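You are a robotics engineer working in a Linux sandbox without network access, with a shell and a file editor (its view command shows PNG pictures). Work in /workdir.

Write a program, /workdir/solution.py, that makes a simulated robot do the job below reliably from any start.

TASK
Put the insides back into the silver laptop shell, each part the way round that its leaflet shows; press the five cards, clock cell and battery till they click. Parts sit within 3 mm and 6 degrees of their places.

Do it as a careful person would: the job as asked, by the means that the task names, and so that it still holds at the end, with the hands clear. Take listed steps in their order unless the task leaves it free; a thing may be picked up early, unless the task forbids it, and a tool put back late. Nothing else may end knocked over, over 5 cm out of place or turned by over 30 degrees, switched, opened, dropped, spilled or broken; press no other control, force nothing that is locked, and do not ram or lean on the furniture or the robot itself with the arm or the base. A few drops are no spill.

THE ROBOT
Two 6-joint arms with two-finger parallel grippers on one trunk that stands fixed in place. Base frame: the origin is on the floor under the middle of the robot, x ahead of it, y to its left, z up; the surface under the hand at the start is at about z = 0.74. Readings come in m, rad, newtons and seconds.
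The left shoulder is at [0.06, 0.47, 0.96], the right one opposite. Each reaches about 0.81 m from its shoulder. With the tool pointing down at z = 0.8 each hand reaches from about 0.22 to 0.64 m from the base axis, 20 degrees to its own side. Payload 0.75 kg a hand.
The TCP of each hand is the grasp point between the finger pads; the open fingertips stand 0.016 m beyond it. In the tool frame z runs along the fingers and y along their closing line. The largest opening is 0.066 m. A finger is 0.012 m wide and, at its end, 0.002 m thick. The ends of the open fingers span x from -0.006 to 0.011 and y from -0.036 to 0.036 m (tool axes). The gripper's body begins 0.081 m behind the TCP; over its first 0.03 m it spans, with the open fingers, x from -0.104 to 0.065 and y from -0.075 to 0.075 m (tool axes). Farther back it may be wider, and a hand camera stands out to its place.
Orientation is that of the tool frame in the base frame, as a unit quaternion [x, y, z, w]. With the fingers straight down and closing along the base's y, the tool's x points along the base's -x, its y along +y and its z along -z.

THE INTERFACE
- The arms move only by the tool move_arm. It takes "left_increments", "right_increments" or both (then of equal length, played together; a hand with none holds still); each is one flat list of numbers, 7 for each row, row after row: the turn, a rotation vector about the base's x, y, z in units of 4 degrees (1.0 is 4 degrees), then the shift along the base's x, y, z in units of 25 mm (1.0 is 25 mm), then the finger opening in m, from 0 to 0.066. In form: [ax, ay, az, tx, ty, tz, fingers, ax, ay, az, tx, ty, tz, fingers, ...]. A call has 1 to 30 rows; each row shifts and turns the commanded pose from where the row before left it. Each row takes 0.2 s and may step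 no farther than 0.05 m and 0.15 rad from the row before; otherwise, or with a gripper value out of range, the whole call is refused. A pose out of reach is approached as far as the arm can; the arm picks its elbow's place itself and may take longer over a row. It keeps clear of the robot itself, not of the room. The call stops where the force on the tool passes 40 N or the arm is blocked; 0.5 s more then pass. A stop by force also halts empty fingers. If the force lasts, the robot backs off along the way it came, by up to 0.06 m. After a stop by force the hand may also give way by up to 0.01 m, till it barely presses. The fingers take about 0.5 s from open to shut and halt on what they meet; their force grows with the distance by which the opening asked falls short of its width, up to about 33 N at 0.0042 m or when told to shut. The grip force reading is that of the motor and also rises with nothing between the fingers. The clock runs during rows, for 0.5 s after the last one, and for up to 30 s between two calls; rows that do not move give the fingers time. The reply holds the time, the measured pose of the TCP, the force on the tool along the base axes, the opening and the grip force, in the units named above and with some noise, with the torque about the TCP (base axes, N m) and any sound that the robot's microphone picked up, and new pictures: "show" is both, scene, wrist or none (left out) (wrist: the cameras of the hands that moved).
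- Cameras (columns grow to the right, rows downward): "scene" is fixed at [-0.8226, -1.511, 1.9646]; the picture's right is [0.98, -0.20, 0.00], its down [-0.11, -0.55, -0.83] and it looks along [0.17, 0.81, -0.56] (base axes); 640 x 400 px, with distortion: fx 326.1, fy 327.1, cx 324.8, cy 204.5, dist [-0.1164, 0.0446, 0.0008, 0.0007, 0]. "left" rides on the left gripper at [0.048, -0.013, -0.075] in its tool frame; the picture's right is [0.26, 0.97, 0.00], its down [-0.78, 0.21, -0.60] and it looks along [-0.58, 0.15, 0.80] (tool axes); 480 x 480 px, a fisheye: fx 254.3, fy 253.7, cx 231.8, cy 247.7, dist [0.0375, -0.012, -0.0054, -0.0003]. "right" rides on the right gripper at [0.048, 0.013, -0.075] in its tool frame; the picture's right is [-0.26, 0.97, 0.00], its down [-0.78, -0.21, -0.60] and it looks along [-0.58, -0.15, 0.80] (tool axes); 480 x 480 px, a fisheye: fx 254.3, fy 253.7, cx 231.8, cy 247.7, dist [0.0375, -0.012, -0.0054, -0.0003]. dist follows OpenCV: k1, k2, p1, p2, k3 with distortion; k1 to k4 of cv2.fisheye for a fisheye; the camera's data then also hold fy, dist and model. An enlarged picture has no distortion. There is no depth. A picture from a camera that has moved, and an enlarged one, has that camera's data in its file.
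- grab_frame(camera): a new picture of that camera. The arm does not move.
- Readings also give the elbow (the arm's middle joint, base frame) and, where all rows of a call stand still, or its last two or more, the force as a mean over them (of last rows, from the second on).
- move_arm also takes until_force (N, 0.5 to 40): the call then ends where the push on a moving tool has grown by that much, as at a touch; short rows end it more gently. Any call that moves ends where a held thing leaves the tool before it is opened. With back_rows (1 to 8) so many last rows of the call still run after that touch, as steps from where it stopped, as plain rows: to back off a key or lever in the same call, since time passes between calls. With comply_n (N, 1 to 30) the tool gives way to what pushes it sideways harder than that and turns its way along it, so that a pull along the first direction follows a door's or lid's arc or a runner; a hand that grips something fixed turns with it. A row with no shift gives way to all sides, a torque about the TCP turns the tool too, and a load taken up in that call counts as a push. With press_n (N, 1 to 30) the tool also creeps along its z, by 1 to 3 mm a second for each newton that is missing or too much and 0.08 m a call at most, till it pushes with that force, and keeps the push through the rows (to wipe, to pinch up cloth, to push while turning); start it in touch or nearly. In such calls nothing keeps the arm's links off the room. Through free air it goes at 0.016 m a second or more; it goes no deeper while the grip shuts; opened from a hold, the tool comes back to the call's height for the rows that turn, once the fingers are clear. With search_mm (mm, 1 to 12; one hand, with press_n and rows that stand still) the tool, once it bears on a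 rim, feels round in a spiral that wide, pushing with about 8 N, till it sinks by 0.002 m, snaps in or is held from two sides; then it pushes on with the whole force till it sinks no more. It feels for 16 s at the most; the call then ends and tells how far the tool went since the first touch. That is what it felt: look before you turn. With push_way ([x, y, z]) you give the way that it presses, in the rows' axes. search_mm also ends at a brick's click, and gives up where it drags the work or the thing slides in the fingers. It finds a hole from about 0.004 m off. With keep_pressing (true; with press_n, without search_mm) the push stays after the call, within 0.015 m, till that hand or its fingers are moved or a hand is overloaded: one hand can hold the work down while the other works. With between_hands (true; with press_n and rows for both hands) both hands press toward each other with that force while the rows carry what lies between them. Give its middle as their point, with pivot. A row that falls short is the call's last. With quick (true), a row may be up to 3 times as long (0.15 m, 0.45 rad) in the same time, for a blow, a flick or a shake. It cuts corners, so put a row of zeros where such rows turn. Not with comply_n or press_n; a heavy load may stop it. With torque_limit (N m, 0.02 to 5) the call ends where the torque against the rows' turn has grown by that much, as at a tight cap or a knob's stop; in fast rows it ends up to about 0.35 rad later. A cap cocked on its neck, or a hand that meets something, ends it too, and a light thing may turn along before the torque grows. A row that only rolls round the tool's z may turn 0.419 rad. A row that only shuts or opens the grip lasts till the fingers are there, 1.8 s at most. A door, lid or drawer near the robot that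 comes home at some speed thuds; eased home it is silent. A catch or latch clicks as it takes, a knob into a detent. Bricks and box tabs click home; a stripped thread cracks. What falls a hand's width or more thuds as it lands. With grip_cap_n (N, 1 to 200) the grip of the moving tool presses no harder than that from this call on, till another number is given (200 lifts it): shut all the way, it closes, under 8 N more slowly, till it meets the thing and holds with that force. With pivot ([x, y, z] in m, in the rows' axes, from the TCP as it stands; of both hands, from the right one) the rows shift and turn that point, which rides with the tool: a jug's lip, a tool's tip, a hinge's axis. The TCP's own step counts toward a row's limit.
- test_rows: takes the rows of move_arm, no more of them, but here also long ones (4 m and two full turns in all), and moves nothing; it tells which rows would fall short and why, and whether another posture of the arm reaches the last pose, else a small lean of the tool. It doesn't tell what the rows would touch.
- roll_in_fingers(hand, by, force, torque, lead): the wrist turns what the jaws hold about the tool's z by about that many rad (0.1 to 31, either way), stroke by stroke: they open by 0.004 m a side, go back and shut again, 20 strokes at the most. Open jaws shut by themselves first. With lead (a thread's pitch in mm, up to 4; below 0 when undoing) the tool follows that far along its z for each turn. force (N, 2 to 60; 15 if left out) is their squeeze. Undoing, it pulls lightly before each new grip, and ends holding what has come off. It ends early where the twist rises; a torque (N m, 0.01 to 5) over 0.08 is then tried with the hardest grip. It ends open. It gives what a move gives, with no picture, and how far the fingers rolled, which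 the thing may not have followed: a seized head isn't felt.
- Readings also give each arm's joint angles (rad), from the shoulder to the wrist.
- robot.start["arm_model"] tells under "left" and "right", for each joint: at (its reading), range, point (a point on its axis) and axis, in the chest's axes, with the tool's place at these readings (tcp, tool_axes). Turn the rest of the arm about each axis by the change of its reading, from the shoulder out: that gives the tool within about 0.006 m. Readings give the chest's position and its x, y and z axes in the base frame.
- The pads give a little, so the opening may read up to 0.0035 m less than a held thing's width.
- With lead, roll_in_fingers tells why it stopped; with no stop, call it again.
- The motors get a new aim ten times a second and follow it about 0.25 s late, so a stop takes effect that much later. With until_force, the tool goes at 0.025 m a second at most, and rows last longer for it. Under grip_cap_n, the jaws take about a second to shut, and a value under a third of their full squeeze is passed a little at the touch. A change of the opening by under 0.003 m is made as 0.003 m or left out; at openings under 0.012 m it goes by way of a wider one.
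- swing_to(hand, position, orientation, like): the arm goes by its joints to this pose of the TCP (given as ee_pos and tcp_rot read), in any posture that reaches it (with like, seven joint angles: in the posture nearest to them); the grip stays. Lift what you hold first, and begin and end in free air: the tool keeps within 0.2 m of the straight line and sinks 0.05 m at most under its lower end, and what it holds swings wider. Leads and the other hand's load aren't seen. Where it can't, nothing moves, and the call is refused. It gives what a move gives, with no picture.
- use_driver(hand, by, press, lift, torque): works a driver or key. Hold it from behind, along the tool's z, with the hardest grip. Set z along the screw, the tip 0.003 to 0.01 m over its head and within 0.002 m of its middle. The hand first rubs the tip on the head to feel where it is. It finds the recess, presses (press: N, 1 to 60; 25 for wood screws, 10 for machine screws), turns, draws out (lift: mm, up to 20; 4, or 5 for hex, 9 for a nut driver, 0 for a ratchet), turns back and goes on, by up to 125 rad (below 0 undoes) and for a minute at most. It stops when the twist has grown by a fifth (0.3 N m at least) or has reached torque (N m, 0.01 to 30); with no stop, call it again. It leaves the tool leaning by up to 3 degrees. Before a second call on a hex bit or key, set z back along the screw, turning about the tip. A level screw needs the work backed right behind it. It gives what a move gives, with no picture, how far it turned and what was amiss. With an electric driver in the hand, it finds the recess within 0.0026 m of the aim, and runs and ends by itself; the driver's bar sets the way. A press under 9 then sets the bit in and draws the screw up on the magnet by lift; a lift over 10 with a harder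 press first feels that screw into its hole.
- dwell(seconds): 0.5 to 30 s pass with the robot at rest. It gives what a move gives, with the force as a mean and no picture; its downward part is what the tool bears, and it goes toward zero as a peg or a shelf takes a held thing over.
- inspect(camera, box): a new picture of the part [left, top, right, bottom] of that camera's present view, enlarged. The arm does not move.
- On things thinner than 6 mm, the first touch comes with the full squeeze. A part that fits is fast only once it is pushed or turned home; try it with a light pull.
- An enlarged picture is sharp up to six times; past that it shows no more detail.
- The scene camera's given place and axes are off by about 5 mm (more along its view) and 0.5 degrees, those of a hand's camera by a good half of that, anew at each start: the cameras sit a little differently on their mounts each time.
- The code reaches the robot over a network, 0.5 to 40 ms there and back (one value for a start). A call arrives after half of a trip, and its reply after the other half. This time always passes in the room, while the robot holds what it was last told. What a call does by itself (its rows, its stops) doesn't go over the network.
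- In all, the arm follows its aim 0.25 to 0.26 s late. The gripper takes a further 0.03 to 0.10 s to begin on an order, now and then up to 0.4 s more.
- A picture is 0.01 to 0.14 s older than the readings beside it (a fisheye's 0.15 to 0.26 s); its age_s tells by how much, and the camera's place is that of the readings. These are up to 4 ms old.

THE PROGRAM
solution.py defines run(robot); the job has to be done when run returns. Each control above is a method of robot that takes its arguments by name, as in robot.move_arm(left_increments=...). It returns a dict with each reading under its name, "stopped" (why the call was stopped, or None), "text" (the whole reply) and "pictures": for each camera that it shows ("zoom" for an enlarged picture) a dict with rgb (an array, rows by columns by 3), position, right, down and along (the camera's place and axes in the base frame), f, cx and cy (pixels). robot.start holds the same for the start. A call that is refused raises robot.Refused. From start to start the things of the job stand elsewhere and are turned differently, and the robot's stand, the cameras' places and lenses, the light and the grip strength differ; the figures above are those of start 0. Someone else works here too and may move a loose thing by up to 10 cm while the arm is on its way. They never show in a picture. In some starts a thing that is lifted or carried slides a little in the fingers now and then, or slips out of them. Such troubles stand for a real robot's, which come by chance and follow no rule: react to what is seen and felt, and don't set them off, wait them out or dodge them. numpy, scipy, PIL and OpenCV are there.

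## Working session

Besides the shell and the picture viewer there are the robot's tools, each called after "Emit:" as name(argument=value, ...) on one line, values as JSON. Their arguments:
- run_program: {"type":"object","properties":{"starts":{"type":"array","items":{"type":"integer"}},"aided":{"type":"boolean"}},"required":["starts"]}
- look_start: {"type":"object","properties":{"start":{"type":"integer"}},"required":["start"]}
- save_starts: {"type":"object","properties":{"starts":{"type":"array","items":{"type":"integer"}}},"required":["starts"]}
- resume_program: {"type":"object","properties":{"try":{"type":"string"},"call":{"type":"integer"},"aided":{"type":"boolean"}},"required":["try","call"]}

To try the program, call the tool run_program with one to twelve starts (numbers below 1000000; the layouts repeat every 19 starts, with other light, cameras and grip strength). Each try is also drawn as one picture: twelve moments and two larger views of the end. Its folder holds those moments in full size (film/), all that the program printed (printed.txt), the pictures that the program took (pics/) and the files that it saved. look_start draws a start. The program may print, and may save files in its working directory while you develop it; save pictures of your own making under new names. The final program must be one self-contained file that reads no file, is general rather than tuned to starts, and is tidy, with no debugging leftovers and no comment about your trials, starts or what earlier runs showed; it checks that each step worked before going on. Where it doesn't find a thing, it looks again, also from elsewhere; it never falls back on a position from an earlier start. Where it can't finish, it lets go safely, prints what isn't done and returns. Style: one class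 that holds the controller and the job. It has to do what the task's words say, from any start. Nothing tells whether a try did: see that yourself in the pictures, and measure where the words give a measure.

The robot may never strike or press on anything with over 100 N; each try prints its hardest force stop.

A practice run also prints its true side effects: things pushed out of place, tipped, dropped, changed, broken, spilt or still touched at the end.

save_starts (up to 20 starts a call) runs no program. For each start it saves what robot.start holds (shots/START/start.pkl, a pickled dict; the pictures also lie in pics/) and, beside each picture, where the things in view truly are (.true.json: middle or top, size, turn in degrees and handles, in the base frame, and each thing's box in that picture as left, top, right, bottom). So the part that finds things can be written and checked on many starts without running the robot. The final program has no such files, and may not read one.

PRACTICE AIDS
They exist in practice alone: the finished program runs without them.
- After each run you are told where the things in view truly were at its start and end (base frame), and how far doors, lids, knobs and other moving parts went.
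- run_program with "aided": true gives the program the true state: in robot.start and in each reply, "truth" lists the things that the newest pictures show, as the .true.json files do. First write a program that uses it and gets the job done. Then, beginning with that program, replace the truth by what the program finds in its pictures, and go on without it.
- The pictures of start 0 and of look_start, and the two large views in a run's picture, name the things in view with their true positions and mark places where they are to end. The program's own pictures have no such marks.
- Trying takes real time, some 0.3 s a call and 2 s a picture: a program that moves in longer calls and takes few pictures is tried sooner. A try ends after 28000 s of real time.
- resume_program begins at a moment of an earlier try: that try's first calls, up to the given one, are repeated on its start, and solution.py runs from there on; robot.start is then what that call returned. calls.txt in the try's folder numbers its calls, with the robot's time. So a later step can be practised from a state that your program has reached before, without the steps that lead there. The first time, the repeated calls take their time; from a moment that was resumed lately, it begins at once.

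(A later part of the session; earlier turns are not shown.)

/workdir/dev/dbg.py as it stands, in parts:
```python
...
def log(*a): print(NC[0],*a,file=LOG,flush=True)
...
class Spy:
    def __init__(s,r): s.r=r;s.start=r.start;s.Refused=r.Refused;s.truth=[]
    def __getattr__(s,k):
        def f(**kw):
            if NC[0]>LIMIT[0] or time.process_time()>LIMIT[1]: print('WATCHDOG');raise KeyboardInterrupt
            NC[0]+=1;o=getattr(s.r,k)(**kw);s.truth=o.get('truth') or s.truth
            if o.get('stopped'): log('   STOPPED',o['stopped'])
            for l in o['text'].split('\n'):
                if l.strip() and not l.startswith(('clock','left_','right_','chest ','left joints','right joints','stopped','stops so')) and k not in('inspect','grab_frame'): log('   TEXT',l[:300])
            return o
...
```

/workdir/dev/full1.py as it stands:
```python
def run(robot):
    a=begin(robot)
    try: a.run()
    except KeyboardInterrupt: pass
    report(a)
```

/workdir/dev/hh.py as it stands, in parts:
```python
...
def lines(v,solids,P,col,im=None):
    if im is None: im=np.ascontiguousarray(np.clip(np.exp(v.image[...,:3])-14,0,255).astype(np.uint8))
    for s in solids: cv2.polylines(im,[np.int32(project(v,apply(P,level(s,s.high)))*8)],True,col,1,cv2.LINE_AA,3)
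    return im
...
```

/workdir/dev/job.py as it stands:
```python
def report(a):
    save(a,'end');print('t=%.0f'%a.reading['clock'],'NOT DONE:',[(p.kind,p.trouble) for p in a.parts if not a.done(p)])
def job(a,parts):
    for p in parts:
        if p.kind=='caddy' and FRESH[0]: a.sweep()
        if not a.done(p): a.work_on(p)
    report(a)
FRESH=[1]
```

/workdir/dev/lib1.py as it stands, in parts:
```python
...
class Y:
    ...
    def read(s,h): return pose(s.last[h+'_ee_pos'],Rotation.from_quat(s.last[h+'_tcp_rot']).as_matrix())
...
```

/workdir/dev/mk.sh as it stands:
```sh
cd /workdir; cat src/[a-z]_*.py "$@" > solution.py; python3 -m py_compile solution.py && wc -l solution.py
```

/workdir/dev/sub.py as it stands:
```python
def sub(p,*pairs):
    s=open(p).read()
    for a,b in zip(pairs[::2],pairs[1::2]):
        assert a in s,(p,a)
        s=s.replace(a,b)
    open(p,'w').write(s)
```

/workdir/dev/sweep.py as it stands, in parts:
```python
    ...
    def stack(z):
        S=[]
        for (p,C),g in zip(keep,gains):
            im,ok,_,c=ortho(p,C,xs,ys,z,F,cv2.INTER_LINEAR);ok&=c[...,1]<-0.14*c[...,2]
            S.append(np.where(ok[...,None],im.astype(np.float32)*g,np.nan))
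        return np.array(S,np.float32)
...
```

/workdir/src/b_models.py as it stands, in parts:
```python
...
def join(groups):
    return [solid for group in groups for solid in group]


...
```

```bash
cd /workdir; cp -r src src_063; cat > dev/wrap.py <<'EOF'
"""Breaks long lines inside brackets."""
import tokenize,io,glob,ast,sys
W=120
files=sorted(glob.glob('src/[a-z]_*.py'))
def whole(): return ''.join(open(f).read() for f in files)
before=ast.dump(ast.parse(whole()))
RANK={'for':0,'else':1,'if':1,'or':2,'and':3,'|':4,'&':4.5,'+':5,'-':5,'*':6,'/':6,'@':6.5}
def once(skip):
    text=whole();lines=text.split('\n');stack=[];cands={};prev=None
    for t in tokenize.generate_tokens(io.StringIO(text).readline):
        if t.type in(tokenize.NL,tokenize.COMMENT): continue
        row,col=t.start
        if stack and prev and prev.end[0]==row and col>prev.end[1]:
            rank=.5 if prev.string==',' else RANK.get(t.string) if prev.string not in('in','for','if','else','=') and (prev.type!=tokenize.OP or prev.string in ')]}') else None
            if rank is not None and not (prev.string==',' and stack[-1][2]):
                cands.setdefault(row,[]).append((len(stack),rank,col,stack[-1][1]))
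        if t.type==tokenize.OP and t.string in '([{':
            rest=lines[row-1][col+1:].strip()
            stack.append([row,col+1 if rest else len(lines[row])-len(lines[row].lstrip()),False])
        elif t.type==tokenize.OP and t.string in ')]}': stack.pop()
        elif stack and t.string=='for': stack[-1][2]=True
        elif stack and t.string=='in': stack[-1][2]=False
        prev=t
    for i,l in enumerate(lines):
        if len(l)>W and l not in skip:
            ok=[(d*3+r*.7+(ind>60)*4+(ind>80)*6+(len(l)-col<12)*3-col/200,col,ind) for d,r,col,ind in cands.get(i+1,[]) if col-1<=W and ind+len(l)-col<=W and col>ind+8]
            if not ok or min(ok)[0]>11.5: skip.add(l);continue
            _,col,ind=min(ok)
            for f in files:
                s=open(f).read()
                if l+'\n' in s: open(f,'w').write(s.replace(l+'\n',l[:col].rstrip()+'\n'+' '*ind+l[col:]+'\n',1));return True
skip=set()
while once(skip): pass
assert ast.dump(ast.parse(whole()))==before
print(len(skip),'left')
EOF
python3 dev/wrap.py; diff -r src_063 src | grep '^>' | cut -c3-; awk 'length>120{print FILENAME": "$0}' src/[a-z]_*.py
```

```text
31 left
    along = np.stack([np.sin(upper + bend) * np.cos(waist), np.sin(upper + bend) * np.sin(waist), np.cos(upper + bend)],
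                     -1)
    'soot': (27, 27, 26), 'black': (58, 58, 57), 'grey': (127, 125, 123), 'silver': (159, 155, 148),
    'steel': (162, 167, 169),
    'brass': (160, 156, 132), 'tan': (125, 110, 95), 'gold': (175, 150, 85), 'yellow': (232, 193, 62),
    'copper': (165, 101, 60), 'red': (152, 78, 75),
    'rose': (161, 71, 92), 'pink': (209, 154, 161), 'green': (68, 115, 76), 'blue': (70, 101, 142),
    'mat': (82, 115, 142),
    return [SimpleNamespace(outline=outline, low=low * MM, high=high * MM, colour=colour,
                            bounds=(outline.min(0), outline.max(0)))]
    return join(box(x + i * (length + thick - arm) / 2, y + j * (width + thick) / 2, arm + thick, thick, low,
                    high, colour)
    return join(prism(apply(place, level(solid, 0))[:, :2] / MM,
                      *(place[2, 3] + np.array([solid.low, solid.high])) / MM, solid.colour)
        + join(disc(x, y, 8, 4, 7.8, 'black') + disc(x, y, 3.4, 7.8, 13, 'gold')
               for x, y in ((-88, -8.2), (43, -110.2)))
        + join(disc(x, y, 9.1, 1.8, 1.8, 'copper') + disc(x, y, 4.6, 1.8, 1.8, 'blue')
               for x, y in ((-65.5, 17.2), (65.5, -85)))
        + join(disc(-35.5, 57.4 + j * 27, 8, 1.8, 8.2, 'grey') + disc(-35.5, 57.4 + j * 27, 2.8, 8.2, 15, 'grey')
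               for j in SIDES)
        + join(box(x, y, 6.8, 6.8, 1.8, 5.1, 'grey')
               for x, y in ((-65.5, 63.5), (-65.5, 51.5), (-65.5, 39.5), (-47.5, 17.3)))),
        box(0, 0, 34.8, 34.8, 0, 1.4, 'green') + box(0, 0, 12.5, 11, 1.4, 1.6,
                                                     'grey') + box(-1, 14, 16, 5, 1.4, 1.4, 'black')
        + box(-4, -15.2, 3, 3, 1.4, 1.4, 'white') + prism([(-16.7, 16.7), (-16.7, 14.2), (-14.2, 16.7)], 1.4,
                                                          1.4, 'gold')),
        + join(box(3, j * y, 13.8, 12, 1.4, 2.8, 'black') for y in (8, 24)
               for j in SIDES) + box(4, 0, 9.1, 34.2, 2.8, 2.8, 'white')),
        box(0, 0, 30, 27, 0, 1.4, 'green') + box(-13.3, 0, 3, 22, 1.4, 1.4,
                                                 'gold') + box(2, 0, 21.8, 20.8, 1.4, 3, 'chrome')),
        box(0, 0, 60, 60, 0, 10, 'black', 5) + disc(-2, 0, 17.3, 10, 10,
                                                    'white') + box(-27, 0, 5, 50.4, 10, 10, 'yellow')),
        box(0, 0, 60, 42, 0, 1.4, 'green') + box(0, -4, 53.8, 32.8, 1.4, 8,
                                                 'chrome') + box(12, 16.8, 22, 4.8, 1.4, 4.4, 'cream')
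        + box(1.5, 0, 15, 7.8, 9, 9, 'tan') + box(3, 0, 3.8, 11.8, 2, 12.6,
                                                  'brass') + box(12, 0, 5.3, 11.3, 6, 51.9, 'steel')),
        + disc(0, 31, 15.7, 9.4, 9.4, 'grey') + disc(0, 31, 12.8, 9.4, 9.4,
                                                     'chrome') + box(0, -12, 56, 58, 9.4, 9.4, 'white')),
        box(1.3, 0, 126, 125.5, 0, 13, 'steel') + box(-63, 0, 2.8, 128, 0, 13.5,
                                                      'black') + box(3.4, 0, 62, 46, 13, 13, 'white')),
        box(0, 0, 13, 125.5, 0, 126, 'steel') + box(0, 0, 13.2, 128, 126, 128.7,
                                                    'black') + box(-.1, 18.1, 4, 13.2, 128.7, 128.7, 'grey')),
        box(0, 0, 204, 44.3, 0, 16, 'black', 4) + box(-24.2, 0, 84.3, 28.2, 18, 18,
                                                      'white') + box(50.8, -18, 26, 5.2, 18, 18, 'yellow')),
        box(-59, -1, 15, 60, 0, 11.5, 'copper') + box(56, 0, 28, 28, 7.5, 10.5,
                                                      'copper') + box(56, 0, 13.7, 66, 10.5, 11.8, 'steel')
FINGER = MM * np.array([(5, .2, 0), (-5, .2, 0), (5, 2, 0), (-5, 2, 0), (-40, 9, -95), (-40, 46, -95), (23, 9, -95),
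                        (23, 46, -95)])
        rings += [(x, y, -depth) for x in across
                  for y in (inner, outer)] + [(x, (inner + outer) / 2, -depth) for x in across[[0, -1]]]
BODY = MM * np.array([(x, y, z) for x in np.linspace(-107, 62, 7) for y in np.linspace(-75, 75, 5)
                      for z in (-97, -127)])
        return np.flatnonzero((z < top + most) & (x > low[0] - most) & (x < high[0] + most) & (y > low[1] - most)
                              & (y < high[1] + most))
    ('blower', 'shell', -128, 31.8, 4, 0), ('jack', 'shell', 136.6, -108.2, 4, 0),
    ('board', 'shell', -22.5, -25.3, 7.8, 0),
    ('memory', 'board', 49.8, 47.5, 5.1, 0), ('memory', 'board', 49.8, -40.8, 5.1, 0),
    ('cell', 'board', 2.7, -63, 4.5, 0),
    ('modem', 'board', -41.5, -63, 5.1, 0), ('radio', 'board', -41.5, -16.8, 5.1, 0),
    ('storage', 'board', 6.7, 57.4, 5.1, 0),
    'blower': [(0, y, 0, 60, 3, abs(y) / 20)
               for y in (-10, 0, 10)] + [(x, 0, 90, 60, 3, abs(x) / 20) for x in (-10, 0, 10)],
    (CARDS, 12, 2.8, 1.6), (['chip'], 12, 1.8, 1.2), (['cell'], 10, 3, 1.3), (['blower'], 20, 10.7, 0),
    (['board'], 200, 5.2, 0),
    (['battery'], 200, 8.3, 4.5), (['upright caddy'], 200, 5.5, 1.8), (['upright drive'], 200, 7.2, 1.8))
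            for kind in kinds}
SHAPES.update({name: moved(SHAPES[kind][:1],
                           flat(0, 0, max(solid.high for solid in SHAPES[kind]) - SHAPES[kind][0].high))
SHAPES.update({'sidelong jack': box(0, 0, 14.4, 16, 0, 12, 'yellow', 1),
               'endwise jack': box(0, 0, 14.4, 12, 0, 16, 'yellow', 1)})
    rim = [np.linspace(a, b, int(norm(b - a) / spacing * 2) + 1, endpoint=False)
           for a, b in pairwise([*hull[:, 0], hull[0, 0]])]
    for (x, y, direction, width, height,
         cost), skew, side, lean in product(pinches, askew, SIDES, range(-36, 55 if rough else 37, 6)):
        top = max(solid.high for solid in SHAPES[kind]
                  if cv2.pointPolygonTest(np.float32(solid.outline), (x * MM, y * MM), True) > -.004)
    return start[0] + way * np.exp(1j * (start[1]
                                         + angle / 2)) * np.sinc(angle / 2 / np.pi), np.exp(1j * (start[1] + angle))
    return side, np.clip(across, -play, play), np.maximum(np.abs(way.imag) / (.005 + .1 * way.real),
                                                          np.abs(across) / (width - .012))
    return SimpleNamespace(image=image, camera=camera, focal=picture['f'],
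                           centre=np.array([picture['cx'], picture['cy']]),
            cuts = body[ahead, None] + (body[~ahead]
                                        - body[ahead, None]) * depth[ahead, None] / (depth[ahead, None] - depth[~ahead])
    rings = [(index, level(solid, z), z == solid.high) for index, solid in enumerate(solids)
             for z in dict.fromkeys((solid.high, solid.low))]
    keep &= (upper[edge]
             | (((eye - points) * normals).sum(1) > 0)) & (norm(eye - points) < 2.5 * (eye[2] - points[:, 2]))
    edge, share, points, normals, spots, faces = (values[keep]
                                                  for values in (edge, share, points, normals, spots, faces))
    sheen = palette[faces] + (np.median(real[:, :reach + 2, :3].mean(2),
                                        1)[:, None] - palette[faces].mean(2))[..., None]
    scores = np.einsum('ntc,nkct,t->nk', expected, found,
                       taper) / np.sqrt((contrast + 1e-6) * (energy + .03 * contrast + 4e-4))
    return SimpleNamespace(scores=(scores * clear)[keep], rows=np.c_[pull, np.cross(points, pull)][keep],
                           owner=owner[edge][keep],
    shifts = np.arange(1 - reach, reach) + np.clip((after - before)
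                                                   / np.maximum(4 * middle - 2 * before - 2 * after, 1e-6), -.5, .5)
    return lattice[np.argmax(gains[np.arange(len(rows)),
                                   shifts + reach + 1].sum(1) - np.square(lattice / doubt).sum(1) / 2)]
        matches = [match for view in views
                   for match in [match_edges(solids, place, view, step, 6 if stage else 10)] if match]
        scores, rows, owner = (np.concatenate([getattr(match, key) for match in matches])
                               for key in ('scores', 'rows', 'owner'))
            weights = np.clip(2 * peaks - .7, 0,
                              1) / (1 + ((shifts - rows @ change) / spread) ** 2) ** 2 / (2 + len(rows) / 100)
    return SimpleNamespace(pose=place, quality=agrees @ weights / weights.sum(), count=agrees.sum(),
                           information=information)
    return np.percentile(np.abs(image[..., 1] - cv2.GaussianBlur(image[..., 1], (0, 0), 3))[seen],
                         98) if seen.any() else 0
    return found.quality > .55 and marking(view, SHAPES[found.kind][0],
                                           found.pose) > (.04 if found.kind == 'cell' else .12)
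    return SimpleNamespace(hues=hues, seen=image[..., 3] > .99, known=np.zeros_like(hues[0]),
                           origin=centre - (half, half, 0), step=step)
    faces = paint(solids, eye - UP * plan.origin[2], plan.origin[:2], np.full(2, cells * plan.step),
                  plan.step)[:cells, :cells]
            plan.known = np.maximum(plan.known,
                                    np.float16(like * cv2.dilate(np.uint8(colours == index), np.ones((5, 5)))))
    faces = paint(solids, UP * 99, np.full(2, -middle * step / 4), np.full(2, cells * step),
                  step / 4)[:4 * cells, :4 * cells]
    turned = (cv2.warpAffine(weights, cv2.getRotationMatrix2D((middle, middle), -yaw, 1), weights.shape[:2])
              for yaw in yaws)
    layers = [np.pad(cv2.resize(layer, (size, size), interpolation=cv2.INTER_AREA), len(turned[0][0]) // 2)
              for layer in layers]
    return [(score, *plan.origin[:2] + np.array([column, row]) * step + (step - plan.step) / 2,
             yaws[scores[:, row, column].argmax()])
    return [(score, centre[0] + line[column], centre[1] + line[row], 0.)
            for score, column, row in summits(scores, count, 12)]
LANDMARKS = MM * np.array([(-115, 80, 8), (110, 85, 8), (-115, -25, 8), (135, -90, 8), (55, -80, 8), (45, 45, 8),
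                           (-80, -95, 8)])
ERROR_SPREAD = np.r_[np.tile([.02, .01, .01, .04, .04, .04, .003, .003, .003, .006, .006, .006], 2), .1, .1, .001,
                     .0002, .0002, .2]
BULK = MM * np.array([*product((-105, 55), (-20, 20), (-110, -134, -158)),
                      *product((-24, 21), (-65, 65), (-35, -78, -121))])
            self.parts.append(SimpleNamespace(kind=kind, solids=SHAPES[kind], pose=None, base=base, placed=False,
                                              clicked=False,
            straight = self.solve(hand, self.raised(hand, pose(start[:3, 3] + share * (goal - start)[:3, 3], axes),
                                                    height), q)
            stops = [self.raised(hand, forward(hand, np.r_[q[0], TUCKED, q[5]])[0] @ TIP, height)
                     for q in (first, path[-1])]
        if norm(self.tip(other)[:2, 3]
                - goal[:2, 3]) < .36 and norm(self.tip(other)[:3, 3] - PARKED[other][:3, 3]) > .05:
        height = max(self.table + (.042 if hold else .075),
                     self.ceiling(np.linspace(start[:2, 3], goal[:2, 3], 20), reach))
                        options.append((norm(turn_vector(axes @ wished.T)) if wish
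                                        else np.arccos(-ray[2]) + .1 * travel, hand, tip))
            origin = self.shell.pose if hand != HANDS[0] else flat(*sightings[0][1].pose[:2, 3], TABLE,
                                                                   yaw_of(sightings[0][1].pose))
                found = fit(SHAPES['shell'], self.shell.pose, [view], [.005] * 3 + [.02] * 3,
                            3 * MM + 2.5 * self.blur[hand])
            spread = lever @ np.linalg.inv(found.information
                                           + np.eye(6)) @ lever.T + np.diag([.3 * MM] * 3 + [.0015] * 3) ** 2
                  if thing.pose[2, 3] + solid.high > top
                  or thing is self.shell and solid.colour == part.solids[0].colour]
        doubt, fits = doubts(kind, error, .004,
                             .1 if kind == 'pipe' or uneven and FALLEN.get(kind, kind) in self.dropped else .03, .1), []
                    fits.append((fit if slide else method)(SHAPES[name], guess @ flat(0, slide * MM, 0, yaw * DEG),
                                                           views, doubt, error))
                      for candidate in (circles(view, view.point, view.size / 2) if tiny
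                                        else search(part.kind, view.plan))]
        taken = [(other.pose[:2, 3], .006 if other.placed and other.kind in THIN else .02)
                 for other in self.things(part) if other.kind in alike]
            if any(norm(spot - (x, y)) < radius
                   for spot, radius in taken + tried) or cv2.pointPolygonTest(self.mat, (x, y), True) < -beyond:
            under, top = (self.surface(points, part)
                          for points in (point, apply(flat(x, y, 0, yaw), .7 * footprint(part.solids))))
                guess = flat(*(eye + (point - eye) * (eye[2] - z - part.solids[0].high) / (eye[2] - point[2]))[:2], z,
                             yaw)
                found = SimpleNamespace(pose=guess,
                                        quality=1) if tiny else self.recognise(part.kind, guess, near, error)
            ground = np.dstack([*np.meshgrid(*(origin[:, None] + np.arange(400) * step)),
                                np.full((400, 400), self.table)])
        self.bare = [SimpleNamespace(solids=box(500, side * 200, 800, 400, 0, 0, 'slate'),
                                     pose=flat(0, edge, self.table))
        self.clutter = [thing('pad', cv2.boxPoints(cv2.minAreaRect(np.float32(outline))), [(0, high)])
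                        for outline in patches(pink, 3)]
        cost = .08 / np.maximum(spare, .01) + np.square(np.maximum(0, slant / DEG - 40)
                                                        / 15) + 5 * np.square(1 - self.headroom(hand, tips))
        return np.stack([self.strain(hand, places[..., None, :, :] @ options.tips, options.rough)
                         for hand in HANDS], -2)
        return np.tile(np.where(able, 7 - 12 * back[:, 2] + 40 * (back * options.tips[:, :3, 3]).sum(1), np.inf),
                       (2, 1))
        spots = [(x, y, 0) for x in np.arange(-.45, .46, .03)
                 for y in np.arange(-.33, .34, .03) if abs(x) > .2 or abs(y) > .14]
        paths = np.array([self.tow_path(part, nudged(part.pose, (x, y, 0, 0, 0, yaw * DEG)))
                          for x in np.arange(-.14, .03, .02)
        rough, homes = options.rough[0], [part.home @ flat(0, 0, 0, yaw * DEG)
                                          for yaw in EQUAL_TURNS.get(part.kind, [0])]
            hopes = np.concatenate([(self.strains(some, options) + taking).min((1, 2))
                                    + (self.strains(some, later) + giving).min((1, 2))
                found = self.recognise(part.kind, flat(*found.pose[:2, 3], ground, yaw_of(found.pose)), views,
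                                       .005, refit)
            there = found.quality > .6 and not face_up(views[0],
                                                       self.recognise(FALLEN[part.kind], found.pose, views, .003))
        twins = [other for other in self.parts
                 if other.kind == part.kind and not other.placed and other.pose is not None]
                self.update(self.shell,
                            flat(x, y, 0, wrap(2 * (yaw - yaw_of(before))) / 2) @ pose(UP * self.table, before[:3, :3]))
            found = fit(solids, focus, self.masked([view], *members),
                        [error, error, .0015, .006, .006, 6 * error], 2 * error)
            view, solids, trust[2:] = hide(view, [apply(guess, corners([solid]))
                                                  for solid in solids[3:]]), solids[:3], .3
            doubt = doubt * np.sqrt(np.abs(np.r_[1 - closing,
                                                 closing])) + .3 * MM * np.repeat([1, 2 / self.span(hold.part)], 3)
        rooms = clearance(apply(part.pose @ leg.tip, np.array([gripper(gap) for gap in gaps])) + UP * 2 * MM,
                          self.things(part), 1.5 * MM)
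        stop = -2.5 * MM * min(2, part.misses
                               + (part.kind in (*CARDS, *FALLEN) and part.pose[2, 3] < self.table + PEDESTAL - 3 * MM))
        self.held[hand], part.placed = SimpleNamespace(part=part, place=place, width=min(leg.width, gap + .0035),
                                                       seen=False), False
            spot = nudged(goal, .3 * MM * np.sqrt(count)
                          * np.array([np.cos(2.4 * count), np.sin(2.4 * count), 0, 0, 0, 0]))
            if part.placed and part.kind in (*CLICKING, *PLATES,
                                             'board') or found.quality > .75 and norm(miss[:2, 3]) > 4 * MM:
        others = [other for other in self.loose(part)
                  if other.kind in PINCHES and norm(other.pose[:3, 3] - point) < ROOM + .1]
        costs = np.array([self.strain(hand, tips) + 4 * tips[:, 2, 0] ** 2 + np.where(free, 0, np.inf)
                          for hand in HANDS])
                return SimpleNamespace(hand=HANDS[hand], choice=choice, path=paths[choice],
                                       cost=totals[hand][choice], gap=gap)
                cv2.fillConvexPoly(maps[0],
                                   np.int32(np.rint((apply(thing.pose, level(solid, 0))[:, :2] + (0, .9)) / step)), 1)
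                tries = sum(norm((place - tried)[:3, 3]) < .04
                            for kind, tried in self.tried_berths if kind == part.kind)
                if tries < 3 and clearance(apply(place, footprint(part.solids))[None],
                                           self.things(part, *self.assembly(self.shell)))[0] > .004:
        known = np.array([(complex(*place[:2, 3]), yaw_of(place))
                          for place in (part.pose, *(berth.place for berth in berths))])
            push = here and self.pushing(part, side,
                                         level_poses(positions, headings * 1j ** side, self.table) @ flat(0, across, 0))
            free = ((rooms >= np.minimum(np.linspace(rooms[:, 0], rooms[:, -1], 11).T - .002, .005)).all(1)
                    & (rooms[:, 1:-2] > 0).all(1)
        self.play(hand, [self.solve(hand, shifted(*step)) for step in zip(path[1:], shifts)], push=vigour * push,
                  free=False, wait=2)
            way = [pose(apply(tipped(kind, angle), (-PLATES[kind][0] / 2, 0, 0)) + under, axes)
                   for angle in np.radians(np.linspace(26, last, 5))]
        room = [cost if np.isinf(cost)
                else cost + 5e3 * (.0015 - clearance(apply(path, gripper(gap)), self.things(), .0015).min())
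            best.append((min(out, .003) + height / 2, side,
                         home @ frame @ [flat(x, across, height) for x in np.linspace(-out, .002, 5)]))
src/b_models.py:             (-88, 58.8), (-30, 31.8), (43, 58.8), (27, 21.8), (-40.1, -35.2), (27, -66.2), (-40.1, -88.2), (-88, -110.2)))
src/b_models.py:         + join(box(i * 162.5, 96.1, 36.8, 38.6, 4, 9.8, 'black') + pocket(i * 122, 96, 25.2, 39.2, 6, 2.1, 4, 9.4, 'black')
src/b_models.py:         + join(box(118.1, 1.9 + j * 64.8, 123.4, 2.3, 4, 11.2, 'black') + box(63, 1.9 + j * 64.8, 14, 2.3, 11.2, 17.5, 'black')
src/b_models.py:         + join(box(x, y, length - 5, width - 5, 1.8, 5.1, 'black') + pocket(x, y, length + .8, width + .8, 3.9, 2.3, 1.8, 7.9, 'cream')
src/b_models.py:                    (6.7, 57.4, 22, 42), (49.8, 47.5, 30, 68), (49.8, -40.8, 30, 68), (-41.5, -16.8, 30, 27), (-41.5, -63, 26, 22)))
src/b_models.py: # The two hinges differ only in the mottling of their plates: this is the right one's less the left one's, along one side, 2 mm a cell.
src/b_models.py:     name: [(*np.roll((end * max(0, size[axis] / 2 - 9), 0), axis), 90 - 90 * axis, size[1 - axis], -.3 if kind in THIN else 4, 0)
src/b_models.py:     """All ways to pinch a part. Rough ones may be askew to its sides, too flat for the camera or, to tow it, far off its middle."""
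src/b_models.py: # The caddy and the drive are wider than the fingers open. Each is pushed till its foot, its +x end, meets the shell, is tipped up
src/b_models.py:     """Half a plate's length and width when it is pushed toward one of its four sides, and the opening to push it with."""
src/b_models.py:     """Ways for the open fingers to tip a plate up by the pad of one of them, the tool rolling along for part of the way."""
src/b_models.py:     """How to push a plate through steady motions: toward which side, where across it, and how near that comes to slipping."""
src/m_motion.py: # Points of the gripper that have to keep before the face of the robot's stand, or above its top and the arms' bases on it.
src/m_motion.py:         """What the held part, or else the fingertips, lack to a goal in x, y, z and turn, and the joint steps for each of these.
src/n_look.py:         picture = self.robot.inspect(camera=hand, box=[int(edge) for edge in (*(middle - half), *(middle + half))])['pictures']['zoom']
src/o_find.py:         """The views without what stands higher than a part, and without the brackets that could be taken for its edges."""
src/o_find.py:             for z in [self.table + PEDESTAL] * int(padded) + [under] + [top] * int(top > under + .003 and part.kind in self.dropped):
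src/p_plan.py:         """The cost by hand and grip of putting a part in its place. A fallen one is to be tipped over instead, which takes
src/p_plan.py:         """Poses that a part can be dragged to in a straight line, giving a wide berth to the hinges, which topple easily."""
src/p_plan.py:         """How to take a part and where to, if at all. One that cannot be pinched well is first brought nearer with a rough grip."""
src/q_handle.py:         """Finds a part: where it was last seen, else round about there, else anywhere on the table. Rights it if need be."""
src/q_handle.py:         """Of two like parts that are both loose, gives each the place that is its own or, if they are alike, the nearer one."""
src/q_handle.py:         """Measures the shell or the board, with all that it holds, afresh in a view; gives its pose as it appears there."""
src/q_handle.py:         """Opens the fingers a little and draws them up. A plate on edge is left to settle between them, then given a wide berth."""
src/q_handle.py:         """As long as the held part rests on a rim, sets it down again on a widening spiral; gives the height reached."""
src/r_plates.py:         """A function that tells how far points x + i y lie from other things, and one that tells how far from the mat's edge."""
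src/r_plates.py:         return [lambda points, image=image: image[tuple(np.clip(np.rint(np.array([points.imag + .9, points.real]) / step), 0, 899).astype(int))]
src/r_plates.py:                         way.place, way.grip, way.cost = place, grip, way.cost + 4 * max(0, abs(across) + .06 - along) / .06
src/r_plates.py:         """The first of the fewest steady pushes that take a plate to a berth, from a search over places scattered on the mat."""
src/r_plates.py:         able = np.array([np.hstack([self.allowed(hand, places @ flat(0, 0, 0, side * np.pi / 2) @ flat(-halves(part.kind, side)[0], 0, 0) @ tips)
src/r_plates.py:         """With a plate's foot on the ground, lets its other end down on the lower finger and draws that out from under it."""
```

```bash
cd /workdir; rm -rf src; cp -r src_063 src; cat > /tmp/e.py <<'EOF'
exec(open('dev/sub.py').read())
sub('dev/dbg.py',
"def __init__(s,r): s.r=r;s.start=r.start;s.Refused=r.Refused;s.truth=[]",
"def __init__(s,r): s.r=r;s.start=r.start;s.Refused=r.Refused;s.truth=[];s.tape=open('tape.pkl','wb');pickle.dump(dict(r.start),s.tape)",
"NC[0]+=1;o=getattr(s.r,k)(**kw);s.truth=o.get('truth') or s.truth",
"""NC[0]+=1
            try: o=getattr(s.r,k)(**kw)
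            except s.Refused as e: log('   REFUSED',e);pickle.dump((k,kw,str(e)),s.tape);raise
            pickle.dump((k,kw,dict(o)),s.tape);s.tape.flush();s.truth=o.get('truth') or s.truth""")
EOF
python3 /tmp/e.py; bash dev/mk.sh dev/dbg.py dev/job.py dev/full1.py; for d in runs/05[0-7]*; do rm -rf $d/pics $d/fit*.pkl; done; df -h . | tail -1
```

```text
2215 solution.py
/dev/vda        252G   28G   54G  35% /
```

Emit:
run_program(starts=[79,80,82,86,89,90,95], aided=true)

```text
start 79: the program ran to its end; ended at 2055 s after 1118 calls; force stops 0; side effects: none; picture: runs/064_start79/film.png
truly, at the start (base frame, m): silver laptop shell middle [0.363, 0.001, 0.749], turned -93.0 degrees; blue main board middle [0.299, 0.289, 0.748], turned -90.0 degrees; black blower middle [0.259, 0.488, 0.745], turned -36.0 degrees; disk caddy middle [0.384, 0.432, 0.745], turned -99.0 degrees; slim disc drive middle [0.294, -0.334, 0.747], turned -104.0 degrees; card reader middle [0.273, -0.478, 0.744], turned 129.0 degrees; small port board middle [0.638, -0.456, 0.744], turned 59.0 degrees; yellow charging jack middle [0.307, -0.228, 0.747], turned -102.0 degrees; small speaker middle [0.654, 0.263, 0.746], turned 102.0 degrees; small speaker middle [0.535, -0.172, 0.746], turned -170.0 degrees; right lid hinge middle [0.688, 0.348, 0.766], turned -163.0 degrees; copper heat pipe middle [0.489, 0.28, 0.746], turned -97.0 degrees; dual core chip middle [0.531, -0.464, 0.755], turned -2.0 degrees; long battery block middle [0.558, 0.025, 0.749], turned -79.0 degrees; memory card middle [0.538, -0.268, 0.754], turned -92.0 degrees; memory card middle [0.536, -0.333, 0.754], turned 88.0 degrees
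truly, at the end (base frame, m): silver laptop shell middle [0.365, 0.0, 0.749], turned -93.0 degrees; blue main board middle [0.341, 0.023, 0.756], turned -93.0 degrees; black blower middle [0.404, 0.125, 0.749], turned -93.0 degrees; disk caddy middle [0.307, 0.146, 0.749], turned -93.0 degrees; slim disc drive middle [0.359, -0.122, 0.751], turned -93.0 degrees; card reader middle [0.267, -0.087, 0.748], turned -93.0 degrees; small port board middle [0.263, -0.159, 0.748], turned -93.0 degrees; yellow charging jack middle [0.248, -0.131, 0.751], turned -94.0 degrees; small speaker middle [0.468, 0.115, 0.75], turned 87.0 degrees; left lid hinge middle [0.47, 0.155, 0.776], turned -93.0 degrees; small speaker middle [0.453, -0.128, 0.75], turned 86.0 degrees; right lid hinge middle [0.451, -0.166, 0.776], turned -94.0 degrees; copper heat pipe middle [0.403, 0.109, 0.752], turned -93.0 degrees; long battery block middle [0.459, -0.006, 0.753], turned -93.0 degrees; memory card middle [0.385, -0.029, 0.754], turned -93.0 degrees; memory card middle [0.297, -0.024, 0.754], turned -93.0 degrees
t=2055 NOT DONE: []

start 80: the program ran to its end; ended at 2466 s after 1299 calls; force stops 0; side effects: none; picture: runs/064_start80/film.png
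truly, at the start (base frame, m): silver laptop shell middle [0.372, 0.053, 0.749], turned -86.0 degrees; blue main board middle [0.327, 0.34, 0.748], turned -88.0 degrees; black blower middle [0.228, 0.514, 0.745], turned 88.0 degrees; disk caddy middle [0.333, 0.489, 0.745], turned -39.0 degrees; slim disc drive middle [0.292, -0.242, 0.747], turned 158.0 degrees; card reader middle [0.296, -0.39, 0.744], turned -55.0 degrees; small port board middle [0.214, -0.365, 0.744], turned 109.0 degrees; yellow charging jack middle [0.497, -0.45, 0.747], turned -163.0 degrees; small speaker middle [0.587, 0.279, 0.746], turned -63.0 degrees; left lid hinge middle [0.502, 0.562, 0.766], turned -170.0 degrees; small speaker middle [0.664, -0.336, 0.746], turned -178.0 degrees; right lid hinge middle [0.577, 0.181, 0.766], turned 161.0 degrees; copper heat pipe middle [0.631, 0.397, 0.746], turned 12.0 degrees; dual core chip middle [0.547, -0.38, 0.755], turned 1.0 degrees; long battery block middle [0.579, 0.021, 0.749], turned 104.0 degrees; memory card middle [0.542, -0.184, 0.754], turned -89.0 degrees
truly, at the end (base frame, m): silver laptop shell middle [0.372, 0.057, 0.749], turned -87.0 degrees; blue main board middle [0.345, 0.078, 0.756], turned -87.0 degrees; black blower middle [0.395, 0.186, 0.749], turned -86.0 degrees; disk caddy middle [0.297, 0.196, 0.749], turned -87.0 degrees; slim disc drive middle [0.381, -0.064, 0.751], turned -86.0 degrees; card reader middle [0.286, -0.04, 0.748], turned -87.0 degrees; small port board middle [0.29, -0.112, 0.748], turned -86.0 degrees; yellow charging jack middle [0.273, -0.086, 0.751], turned -87.0 degrees; small speaker middle [0.46, 0.185, 0.75], turned -86.0 degrees; left lid hinge middle [0.458, 0.224, 0.776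], turned -87.0 degrees; small speaker middle [0.475, -0.058, 0.75], turned 93.0 degrees; right lid hinge middle [0.478, -0.097, 0.776], turned -86.0 degrees; copper heat pipe middle [0.397, 0.17, 0.752], turned -86.0 degrees; long battery block middle [0.467, 0.063, 0.753], turned -86.0 degrees; memory card middle [0.308, 0.026, 0.754], turned -87.0 degrees; memory card middle [0.396, 0.031, 0.754], turned -87.0 degrees
t=2466 NOT DONE: []

start 82: the program ran to its end; ended at 2400 s after 1340 calls; force stops 0; side effects: none; picture: runs/064_start82/film.png
truly, at the start (base frame, m): silver laptop shell middle [0.435, -0.055, 0.749], turned -88.0 degrees; blue main board middle [0.378, 0.244, 0.748], turned -84.0 degrees; black blower middle [0.295, 0.384, 0.745], turned -96.0 degrees; disk caddy middle [0.417, 0.42, 0.745], turned -55.0 degrees; slim disc drive middle [0.352, -0.334, 0.747], turned -97.0 degrees; card reader middle [0.399, -0.53, 0.744], turned 95.0 degrees; small port board middle [0.267, -0.096, 0.744], turned 33.0 degrees; yellow charging jack middle [0.332, -0.455, 0.747], turned 85.0 degrees; small speaker middle [0.631, -0.225, 0.746], turned 64.0 degrees; left lid hinge middle [0.605, 0.128, 0.766], turned -43.0 degrees; small speaker middle [0.69, -0.283, 0.746], turned 161.0 degrees; right lid hinge middle [0.692, 0.284, 0.766], turned -176.0 degrees; copper heat pipe middle [0.619, 0.212, 0.746], turned 3.0 degrees; dual core chip middle [0.604, -0.487, 0.755], turned 8.0 degrees; long battery block middle [0.635, -0.044, 0.749], turned -94.0 degrees; memory card middle [0.575, -0.294, 0.754], turned -82.0 degrees
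truly, at the end (base frame, m): silver laptop shell middle [0.436, -0.053, 0.749], turned -89.0 degrees; blue main board middle [0.41, -0.032, 0.756], turned -89.0 degrees; black blower middle [0.465, 0.075, 0.749], turned -89.0 degrees; disk caddy middle [0.367, 0.089, 0.749], turned -89.0 degrees; slim disc drive middle [0.439, -0.174, 0.751], turned -89.0 degrees; card reader middle [0.345, -0.147, 0.748], turned -89.0 degrees; small port board middle [0.346, -0.219, 0.748], turned -89.0 degrees; yellow charging jack middle [0.33, -0.191, 0.751], turned -89.0 degrees; left lid hinge middle [0.53, 0.109, 0.776], turned -88.0 degrees; small speaker middle [0.534, -0.173, 0.75], turned -89.0 degrees; right lid hinge middle [0.534, -0.213, 0.776], turned -89.0 degrees; copper heat pipe middle [0.466, 0.058, 0.752], turned -89.0 degrees; dual core chip middle [0.467, 0.004, 0.753], turned -89.0 degrees; long battery block middle [0.531, -0.052, 0.753], turned -89.0 degrees; memory card middle [0.37, -0.082, 0.754], turned -89.0 degrees; memory card middle [0.458, -0.08, 0.754], turned -89.0 degrees
t=2400 NOT DONE: []

start 86: the program ran to its end; ended at 2241 s after 1190 calls; force stops 0; side effects: none; picture: runs/064_start86/film.png
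truly, at the start (base frame, m): silver laptop shell middle [0.323, 0.046, 0.749], turned -95.0 degrees; blue main board middle [0.254, 0.346, 0.748], turned -86.0 degrees; black blower middle [0.209, 0.503, 0.745], turned 177.0 degrees; disk caddy middle [0.327, 0.493, 0.745], turned -87.0 degrees; slim disc drive middle [0.248, -0.274, 0.747], turned -86.0 degrees; card reader middle [0.274, -0.461, 0.744], turned 43.0 degrees; small port board middle [0.255, -0.379, 0.744], turned 66.0 degrees; yellow charging jack middle [0.206, -0.433, 0.747], turned -80.0 degrees; small speaker middle [0.568, 0.222, 0.746], turned -153.0 degrees; left lid hinge middle [0.53, 0.556, 0.766], turned -1.0 degrees; small speaker middle [0.692, -0.331, 0.746], turned -95.0 degrees; right lid hinge middle [0.55, 0.455, 0.766], turned -70.0 degrees; copper heat pipe middle [0.641, 0.343, 0.743], turned -164.0 degrees; dual core chip middle [0.486, -0.405, 0.755], turned 5.0 degrees; long battery block middle [0.548, 0.079, 0.749], turned -79.0 degrees; memory card middle [0.467, -0.21, 0.754], turned -85.0 degrees
truly, at the end (base frame, m): silver laptop shell middle [0.324, 0.048, 0.749], turned -96.0 degrees; blue main board middle [0.301, 0.072, 0.756], turned -96.0 degrees; black blower middle [0.367, 0.172, 0.749], turned -95.0 degrees; disk caddy middle [0.271, 0.196, 0.749], turned -96.0 degrees; slim disc drive middle [0.314, -0.074, 0.751], turned -96.0 degrees; small port board middle [0.216, -0.107, 0.748], turned -96.0 degrees; small speaker middle [0.431, 0.16, 0.75], turned -96.0 degrees; small speaker middle [0.408, -0.083, 0.75], turned -96.0 degrees; right lid hinge middle [0.403, -0.122, 0.776], turned -96.0 degrees; copper heat pipe middle [0.366, 0.155, 0.752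], turned -95.0 degrees; dual core chip middle [0.361, 0.102, 0.753], turned -96.0 degrees; long battery block middle [0.418, 0.039, 0.753], turned -96.0 degrees; memory card middle [0.256, 0.027, 0.754], turned -95.0 degrees; memory card middle [0.343, 0.018, 0.754], turned -95.0 degrees; storage card middle [0.357, 0.06, 0.754], turned -96.0 degrees; radio card middle [0.288, 0.115, 0.754], turned -96.0 degrees
t=2241 NOT DONE: []

start 89: the program ran to its end; ended at 2325 s after 1297 calls; force stops 0; side effects: none; picture: runs/064_start89/film.png
truly, at the start (base frame, m): silver laptop shell middle [0.365, 0.094, 0.749], turned -93.0 degrees; blue main board middle [0.365, 0.398, 0.748], turned -88.0 degrees; black blower middle [0.231, 0.606, 0.745], turned -101.0 degrees; disk caddy middle [0.369, 0.551, 0.745], turned -86.0 degrees; slim disc drive middle [0.289, -0.22, 0.747], turned -109.0 degrees; card reader middle [0.255, -0.388, 0.744], turned -39.0 degrees; small port board middle [0.342, -0.373, 0.744], turned -101.0 degrees; yellow charging jack middle [0.622, -0.404, 0.747], turned 106.0 degrees; small speaker middle [0.539, 0.168, 0.746], turned 3.0 degrees; left lid hinge middle [0.724, 0.393, 0.766], turned -167.0 degrees; small speaker middle [0.539, -0.073, 0.746], turned -25.0 degrees; right lid hinge middle [0.576, 0.264, 0.766], turned 90.0 degrees; copper heat pipe middle [0.524, 0.461, 0.753], turned -87.0 degrees; dual core chip middle [0.525, -0.386, 0.755], turned -3.0 degrees; long battery block middle [0.614, 0.081, 0.749], turned -95.0 degrees; memory card middle [0.534, -0.19, 0.754], turned -93.0 degrees
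truly, at the end (base frame, m): silver laptop shell middle [0.367, 0.094, 0.749], turned -94.0 degrees; blue main board middle [0.343, 0.118, 0.756], turned -94.0 degrees; black blower middle [0.407, 0.22, 0.749], turned -93.0 degrees; disk caddy middle [0.311, 0.241, 0.749], turned -94.0 degrees; slim disc drive middle [0.359, -0.027, 0.751], turned -94.0 degrees; card reader middle [0.268, 0.009, 0.748], turned -94.0 degrees; small port board middle [0.263, -0.063, 0.748], turned -94.0 degrees; small speaker middle [0.472, 0.209, 0.75], turned 86.0 degrees; left lid hinge middle [0.474, 0.248, 0.776], turned -94.0 degrees; small speaker middle [0.453, -0.035, 0.75], turned -94.0 degrees; right lid hinge middle [0.451, -0.073, 0.776], turned -94.0 degrees; copper heat pipe middle [0.407, 0.203, 0.752], turned -94.0 degrees; long battery block middle [0.462, 0.087, 0.753], turned -94.0 degrees; memory card middle [0.299, 0.072, 0.754], turned -94.0 degrees; memory card middle [0.387, 0.065, 0.754], turned -94.0 degrees; radio card middle [0.33, 0.161, 0.754], turned -94.0 degrees
t=2325 NOT DONE: []

start 90: the program ran to its end; ended at 2425 s after 1284 calls; force stops 1, the hardest at 40 N; side effects: none; picture: runs/064_start90/film.png
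truly, at the start (base frame, m): silver laptop shell middle [0.432, -0.032, 0.749], turned -90.0 degrees; blue main board middle [0.322, 0.279, 0.748], turned -89.0 degrees; black blower middle [0.233, 0.424, 0.745], turned 159.0 degrees; disk caddy middle [0.351, 0.476, 0.745], turned 139.0 degrees; slim disc drive middle [0.321, -0.359, 0.747], turned -88.0 degrees; card reader middle [0.287, -0.474, 0.744], turned -90.0 degrees; small port board middle [0.22, -0.419, 0.744], turned 177.0 degrees; yellow charging jack middle [0.446, -0.522, 0.747], turned 15.0 degrees; small speaker middle [0.702, 0.376, 0.746], turned -73.0 degrees; left lid hinge middle [0.617, 0.198, 0.766], turned 89.0 degrees; small speaker middle [0.609, -0.274, 0.746], turned -174.0 degrees; right lid hinge middle [0.609, 0.399, 0.766], turned -106.0 degrees; copper heat pipe middle [0.576, 0.288, 0.751], turned 169.0 degrees; dual core chip middle [0.531, -0.458, 0.755], turned 0.0 degrees; long battery block middle [0.609, -0.012, 0.749], turned 81.0 degrees; memory card middle [0.531, -0.262, 0.754], turned -90.0 degrees
truly, at the end (base frame, m): silver laptop shell middle [0.434, -0.031, 0.749], turned -92.0 degrees; blue main board middle [0.409, -0.008, 0.756], turned -92.0 degrees; black blower middle [0.468, 0.096, 0.749], turned -91.0 degrees; disk caddy middle [0.371, 0.114, 0.749], turned -92.0 degrees; slim disc drive middle [0.432, -0.152, 0.751], turned -92.0 degrees; card reader middle [0.339, -0.12, 0.748], turned -92.0 degrees; small port board middle [0.337, -0.192, 0.748], turned -92.0 degrees; yellow charging jack middle [0.322, -0.164, 0.751], turned -91.0 degrees; small speaker middle [0.533, 0.089, 0.75], turned -91.0 degrees; left lid hinge middle [0.534, 0.127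, 0.776], turned -92.0 degrees; small speaker middle [0.526, -0.155, 0.75], turned 88.0 degrees; right lid hinge middle [0.525, -0.193, 0.776], turned -92.0 degrees; copper heat pipe middle [0.469, 0.079, 0.752], turned -92.0 degrees; dual core chip middle [0.467, 0.026, 0.753], turned -92.0 degrees; long battery block middle [0.528, -0.033, 0.753], turned -92.0 degrees; memory card middle [0.455, -0.059, 0.754], turned -91.0 degrees
t=2425 NOT DONE: []

start 95: the program ran to its end; ended at 2822 s after 1576 calls; force stops 1, the hardest at 40 N; side effects: none; picture: runs/064_start95/film.png
truly, at the start (base frame, m): silver laptop shell middle [0.413, 0.029, 0.749], turned 96.0 degrees; blue main board middle [0.376, 0.353, 0.748], turned -89.0 degrees; black blower middle [0.321, 0.521, 0.745], turned -95.0 degrees; disk caddy middle [0.444, 0.5, 0.745], turned -87.0 degrees; slim disc drive middle [0.39, -0.257, 0.747], turned -90.0 degrees; card reader middle [0.283, -0.407, 0.744], turned 92.0 degrees; small port board middle [0.433, -0.375, 0.744], turned -38.0 degrees; yellow charging jack middle [0.287, -0.315, 0.747], turned -154.0 degrees; small speaker middle [0.588, 0.287, 0.746], turned -88.0 degrees; left lid hinge middle [0.673, 0.413, 0.766], turned -49.0 degrees; small speaker middle [0.616, -0.101, 0.746], turned -66.0 degrees; right lid hinge middle [0.666, 0.35, 0.766], turned 83.0 degrees; copper heat pipe middle [0.56, 0.419, 0.753], turned -86.0 degrees; dual core chip middle [0.657, -0.416, 0.755], turned 5.0 degrees; long battery block middle [0.629, 0.092, 0.749], turned -76.0 degrees; memory card middle [0.639, -0.221, 0.754], turned -85.0 degrees
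truly, at the end (base frame, m): silver laptop shell middle [0.414, 0.027, 0.749], turned 95.0 degrees; blue main board middle [0.442, 0.007, 0.756], turned 95.0 degrees; black blower middle [0.394, -0.104, 0.749], turned 95.0 degrees; disk caddy middle [0.492, -0.11, 0.749], turned 95.0 degrees; slim disc drive middle [0.401, 0.147, 0.751], turned 95.0 degrees; card reader middle [0.497, 0.126, 0.748], turned 95.0 degrees; small speaker middle [0.308, 0.14, 0.75], turned 95.0 degrees; left lid hinge middle [0.333, -0.142, 0.776], turned 95.0 degrees; small speaker middle [0.329, -0.103, 0.75], turned 95.0 degrees; right lid hinge middle [0.304, 0.178, 0.776], turned 95.0 degrees; copper heat pipe middle [0.392, -0.087, 0.752], turned 95.0 degrees; dual core chip middle [0.388, -0.034, 0.753], turned 95.0 degrees; long battery block middle [0.319, 0.018, 0.753], turned 95.0 degrees; memory card middle [0.39, 0.052, 0.754], turned 95.0 degrees; memory card middle [0.478, 0.06, 0.754], turned 95.0 degrees; storage card middle [0.384, 0.008, 0.754], turned 94.0 degrees
t=2822 NOT DONE: []
```

```bash
cd /workdir; for r in runs/064_*; do echo "== $r"; grep -n -e SETBACK -e STOPPED -e REFUSED -e 'inspect.*False' -e 'press.*False' -e make_room $r/log.txt | grep -v 'inspect drive False' | cut -c1-170; done; ls -la runs/064_*/tape.pkl; grep -n 'fit speaker' runs/064_start79/log.txt | cut -c1-100 | head -12
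```

```text
== runs/064_start79
127:250    STOPPED stopped in row 3 (left hand): the held thing left the tool; the commanded pose is now the measured one
128:250   SETBACK in lower it slipped out of the fingers
129:250   SETBACK in insert it slipped out of the fingers
276:472   SETBACK in pick it has moved
== runs/064_start80
170:332    STOPPED stopped in row 18 (right hand): the held thing left the tool; the commanded pose is now the measured one
171:332   SETBACK in insert it slipped out of the fingers
== runs/064_start82
181:390    STOPPED stopped in row 28 (right hand): the held thing left the tool; the commanded pose is now the measured one
182:390   SETBACK in insert it slipped out of the fingers
192:397    inspect memory False [2.8 -0.3 2.4 | 0.6 -3.4 0.2][2.8 -0.3 2.4 | 0.6 -3.4 0.2]
== runs/064_start86
== runs/064_start89
== runs/064_start90
266:499    STOPPED stopped in row 5 (right hand): the force on the tool passed its limit at 40 N (the readings are from after the stop); the commanded pose is now the mea
267:500   SETBACK in press it did not click
443:759   SETBACK in nudge the fingers have no room to push it home
450:763   SETBACK in nudge the fingers have no room to push it home
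457:767   SETBACK in nudge the fingers have no room to push it home
464:771   SETBACK in nudge the fingers have no room to push it home
471:775   SETBACK in nudge the fingers have no room to push it home
478:779   SETBACK in nudge the fingers have no room to push it home
485:783   SETBACK in nudge the fingers have no room to push it home
492:787   SETBACK in nudge the fingers have no room to push it home
== runs/064_start95
278:461    STOPPED stopped in row 3 (right hand): the held thing left the tool; the commanded pose is now the measured one
305:505    STOPPED stopped in row 3 (left hand): the force on the tool passed its limit at 40 N (the readings are from after the stop); the commanded pose is now the meas
306:506   SETBACK in press it did not click
324:525    STOPPED stopped in row 4 (right hand): the held thing left the tool; the commanded pose is now the measured one
508:880    STOPPED stopped in row 4 (left hand): the held thing left the tool; the commanded pose is now the measured one
-rw-r--r-- 1 agent agent 184565190 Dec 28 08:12 runs/064_start79/tape.pkl
-rw-r--r-- 1 agent agent 204720576 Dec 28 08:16 runs/064_start80/tape.pkl
-rw-r--r-- 1 agent agent 195914335 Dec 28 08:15 runs/064_start82/tape.pkl
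-rw-r--r-- 1 agent agent 193177097 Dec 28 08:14 runs/064_start86/tape.pkl
-rw-r--r-- 1 agent agent 197088514 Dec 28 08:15 runs/064_start89/tape.pkl
-rw-r--r-- 1 agent agent 229523438 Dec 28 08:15 runs/064_start90/tape.pkl
-rw-r--r-- 1 agent agent 224651831 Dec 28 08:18 runs/064_start95/tape.pkl
441:727      fit speaker q0.99 n457 [-0.3 -1.1 -1.4 | -0.5 -0.1 -0.2] z-0.1
444:735      fit speaker q0.99 n296 [0.2 -0.9 0.0 | -0.4 -0.1 0.2] z14.9
447:738      fit speaker q0.94 n232 [0.1 -0.1 -0.0 | 0.1 -0.0 -0.1] z32.1
451:760      fit speaker q0.91 n135 [0.1 0.4 0.5 | -0.4 0.6 0.2] z-739.5
452:760      fit speaker q0.91 n136 [-0.2 -0.2 0.8 | 0.1 0.6 0.5] z-739.5
454:763      fit speaker q0.95 n316 [0.1 0.6 0.1 | 0.7 0.8 0.0] z-739.9
455:763      fit speaker q0.95 n318 [-0.0 0.3 -0.3 | 1.3 0.1 -0.2] z-739.8
461:768      fit speaker q0.90 n403 [0.3 -0.1 -0.6 | -0.1 -0.0 -0.1] z1.0
464:775      fit speaker q0.87 n325 [0.0 -0.1 -0.6 | 0.2 0.1 0.2] z16.8
467:778      fit speaker q0.82 n298 [-0.0 -0.2 0.1 | 0.1 0.0 -0.1] z33.0
483:841      fit speaker q0.93 n133 [0.3 -0.1 1.1 | 0.3 0.2 -0.3] z-738.9
484:841      fit speaker q0.93 n132 [-0.0 -0.8 0.9 | 0.2 0.3 -0.4] z-738.9
```

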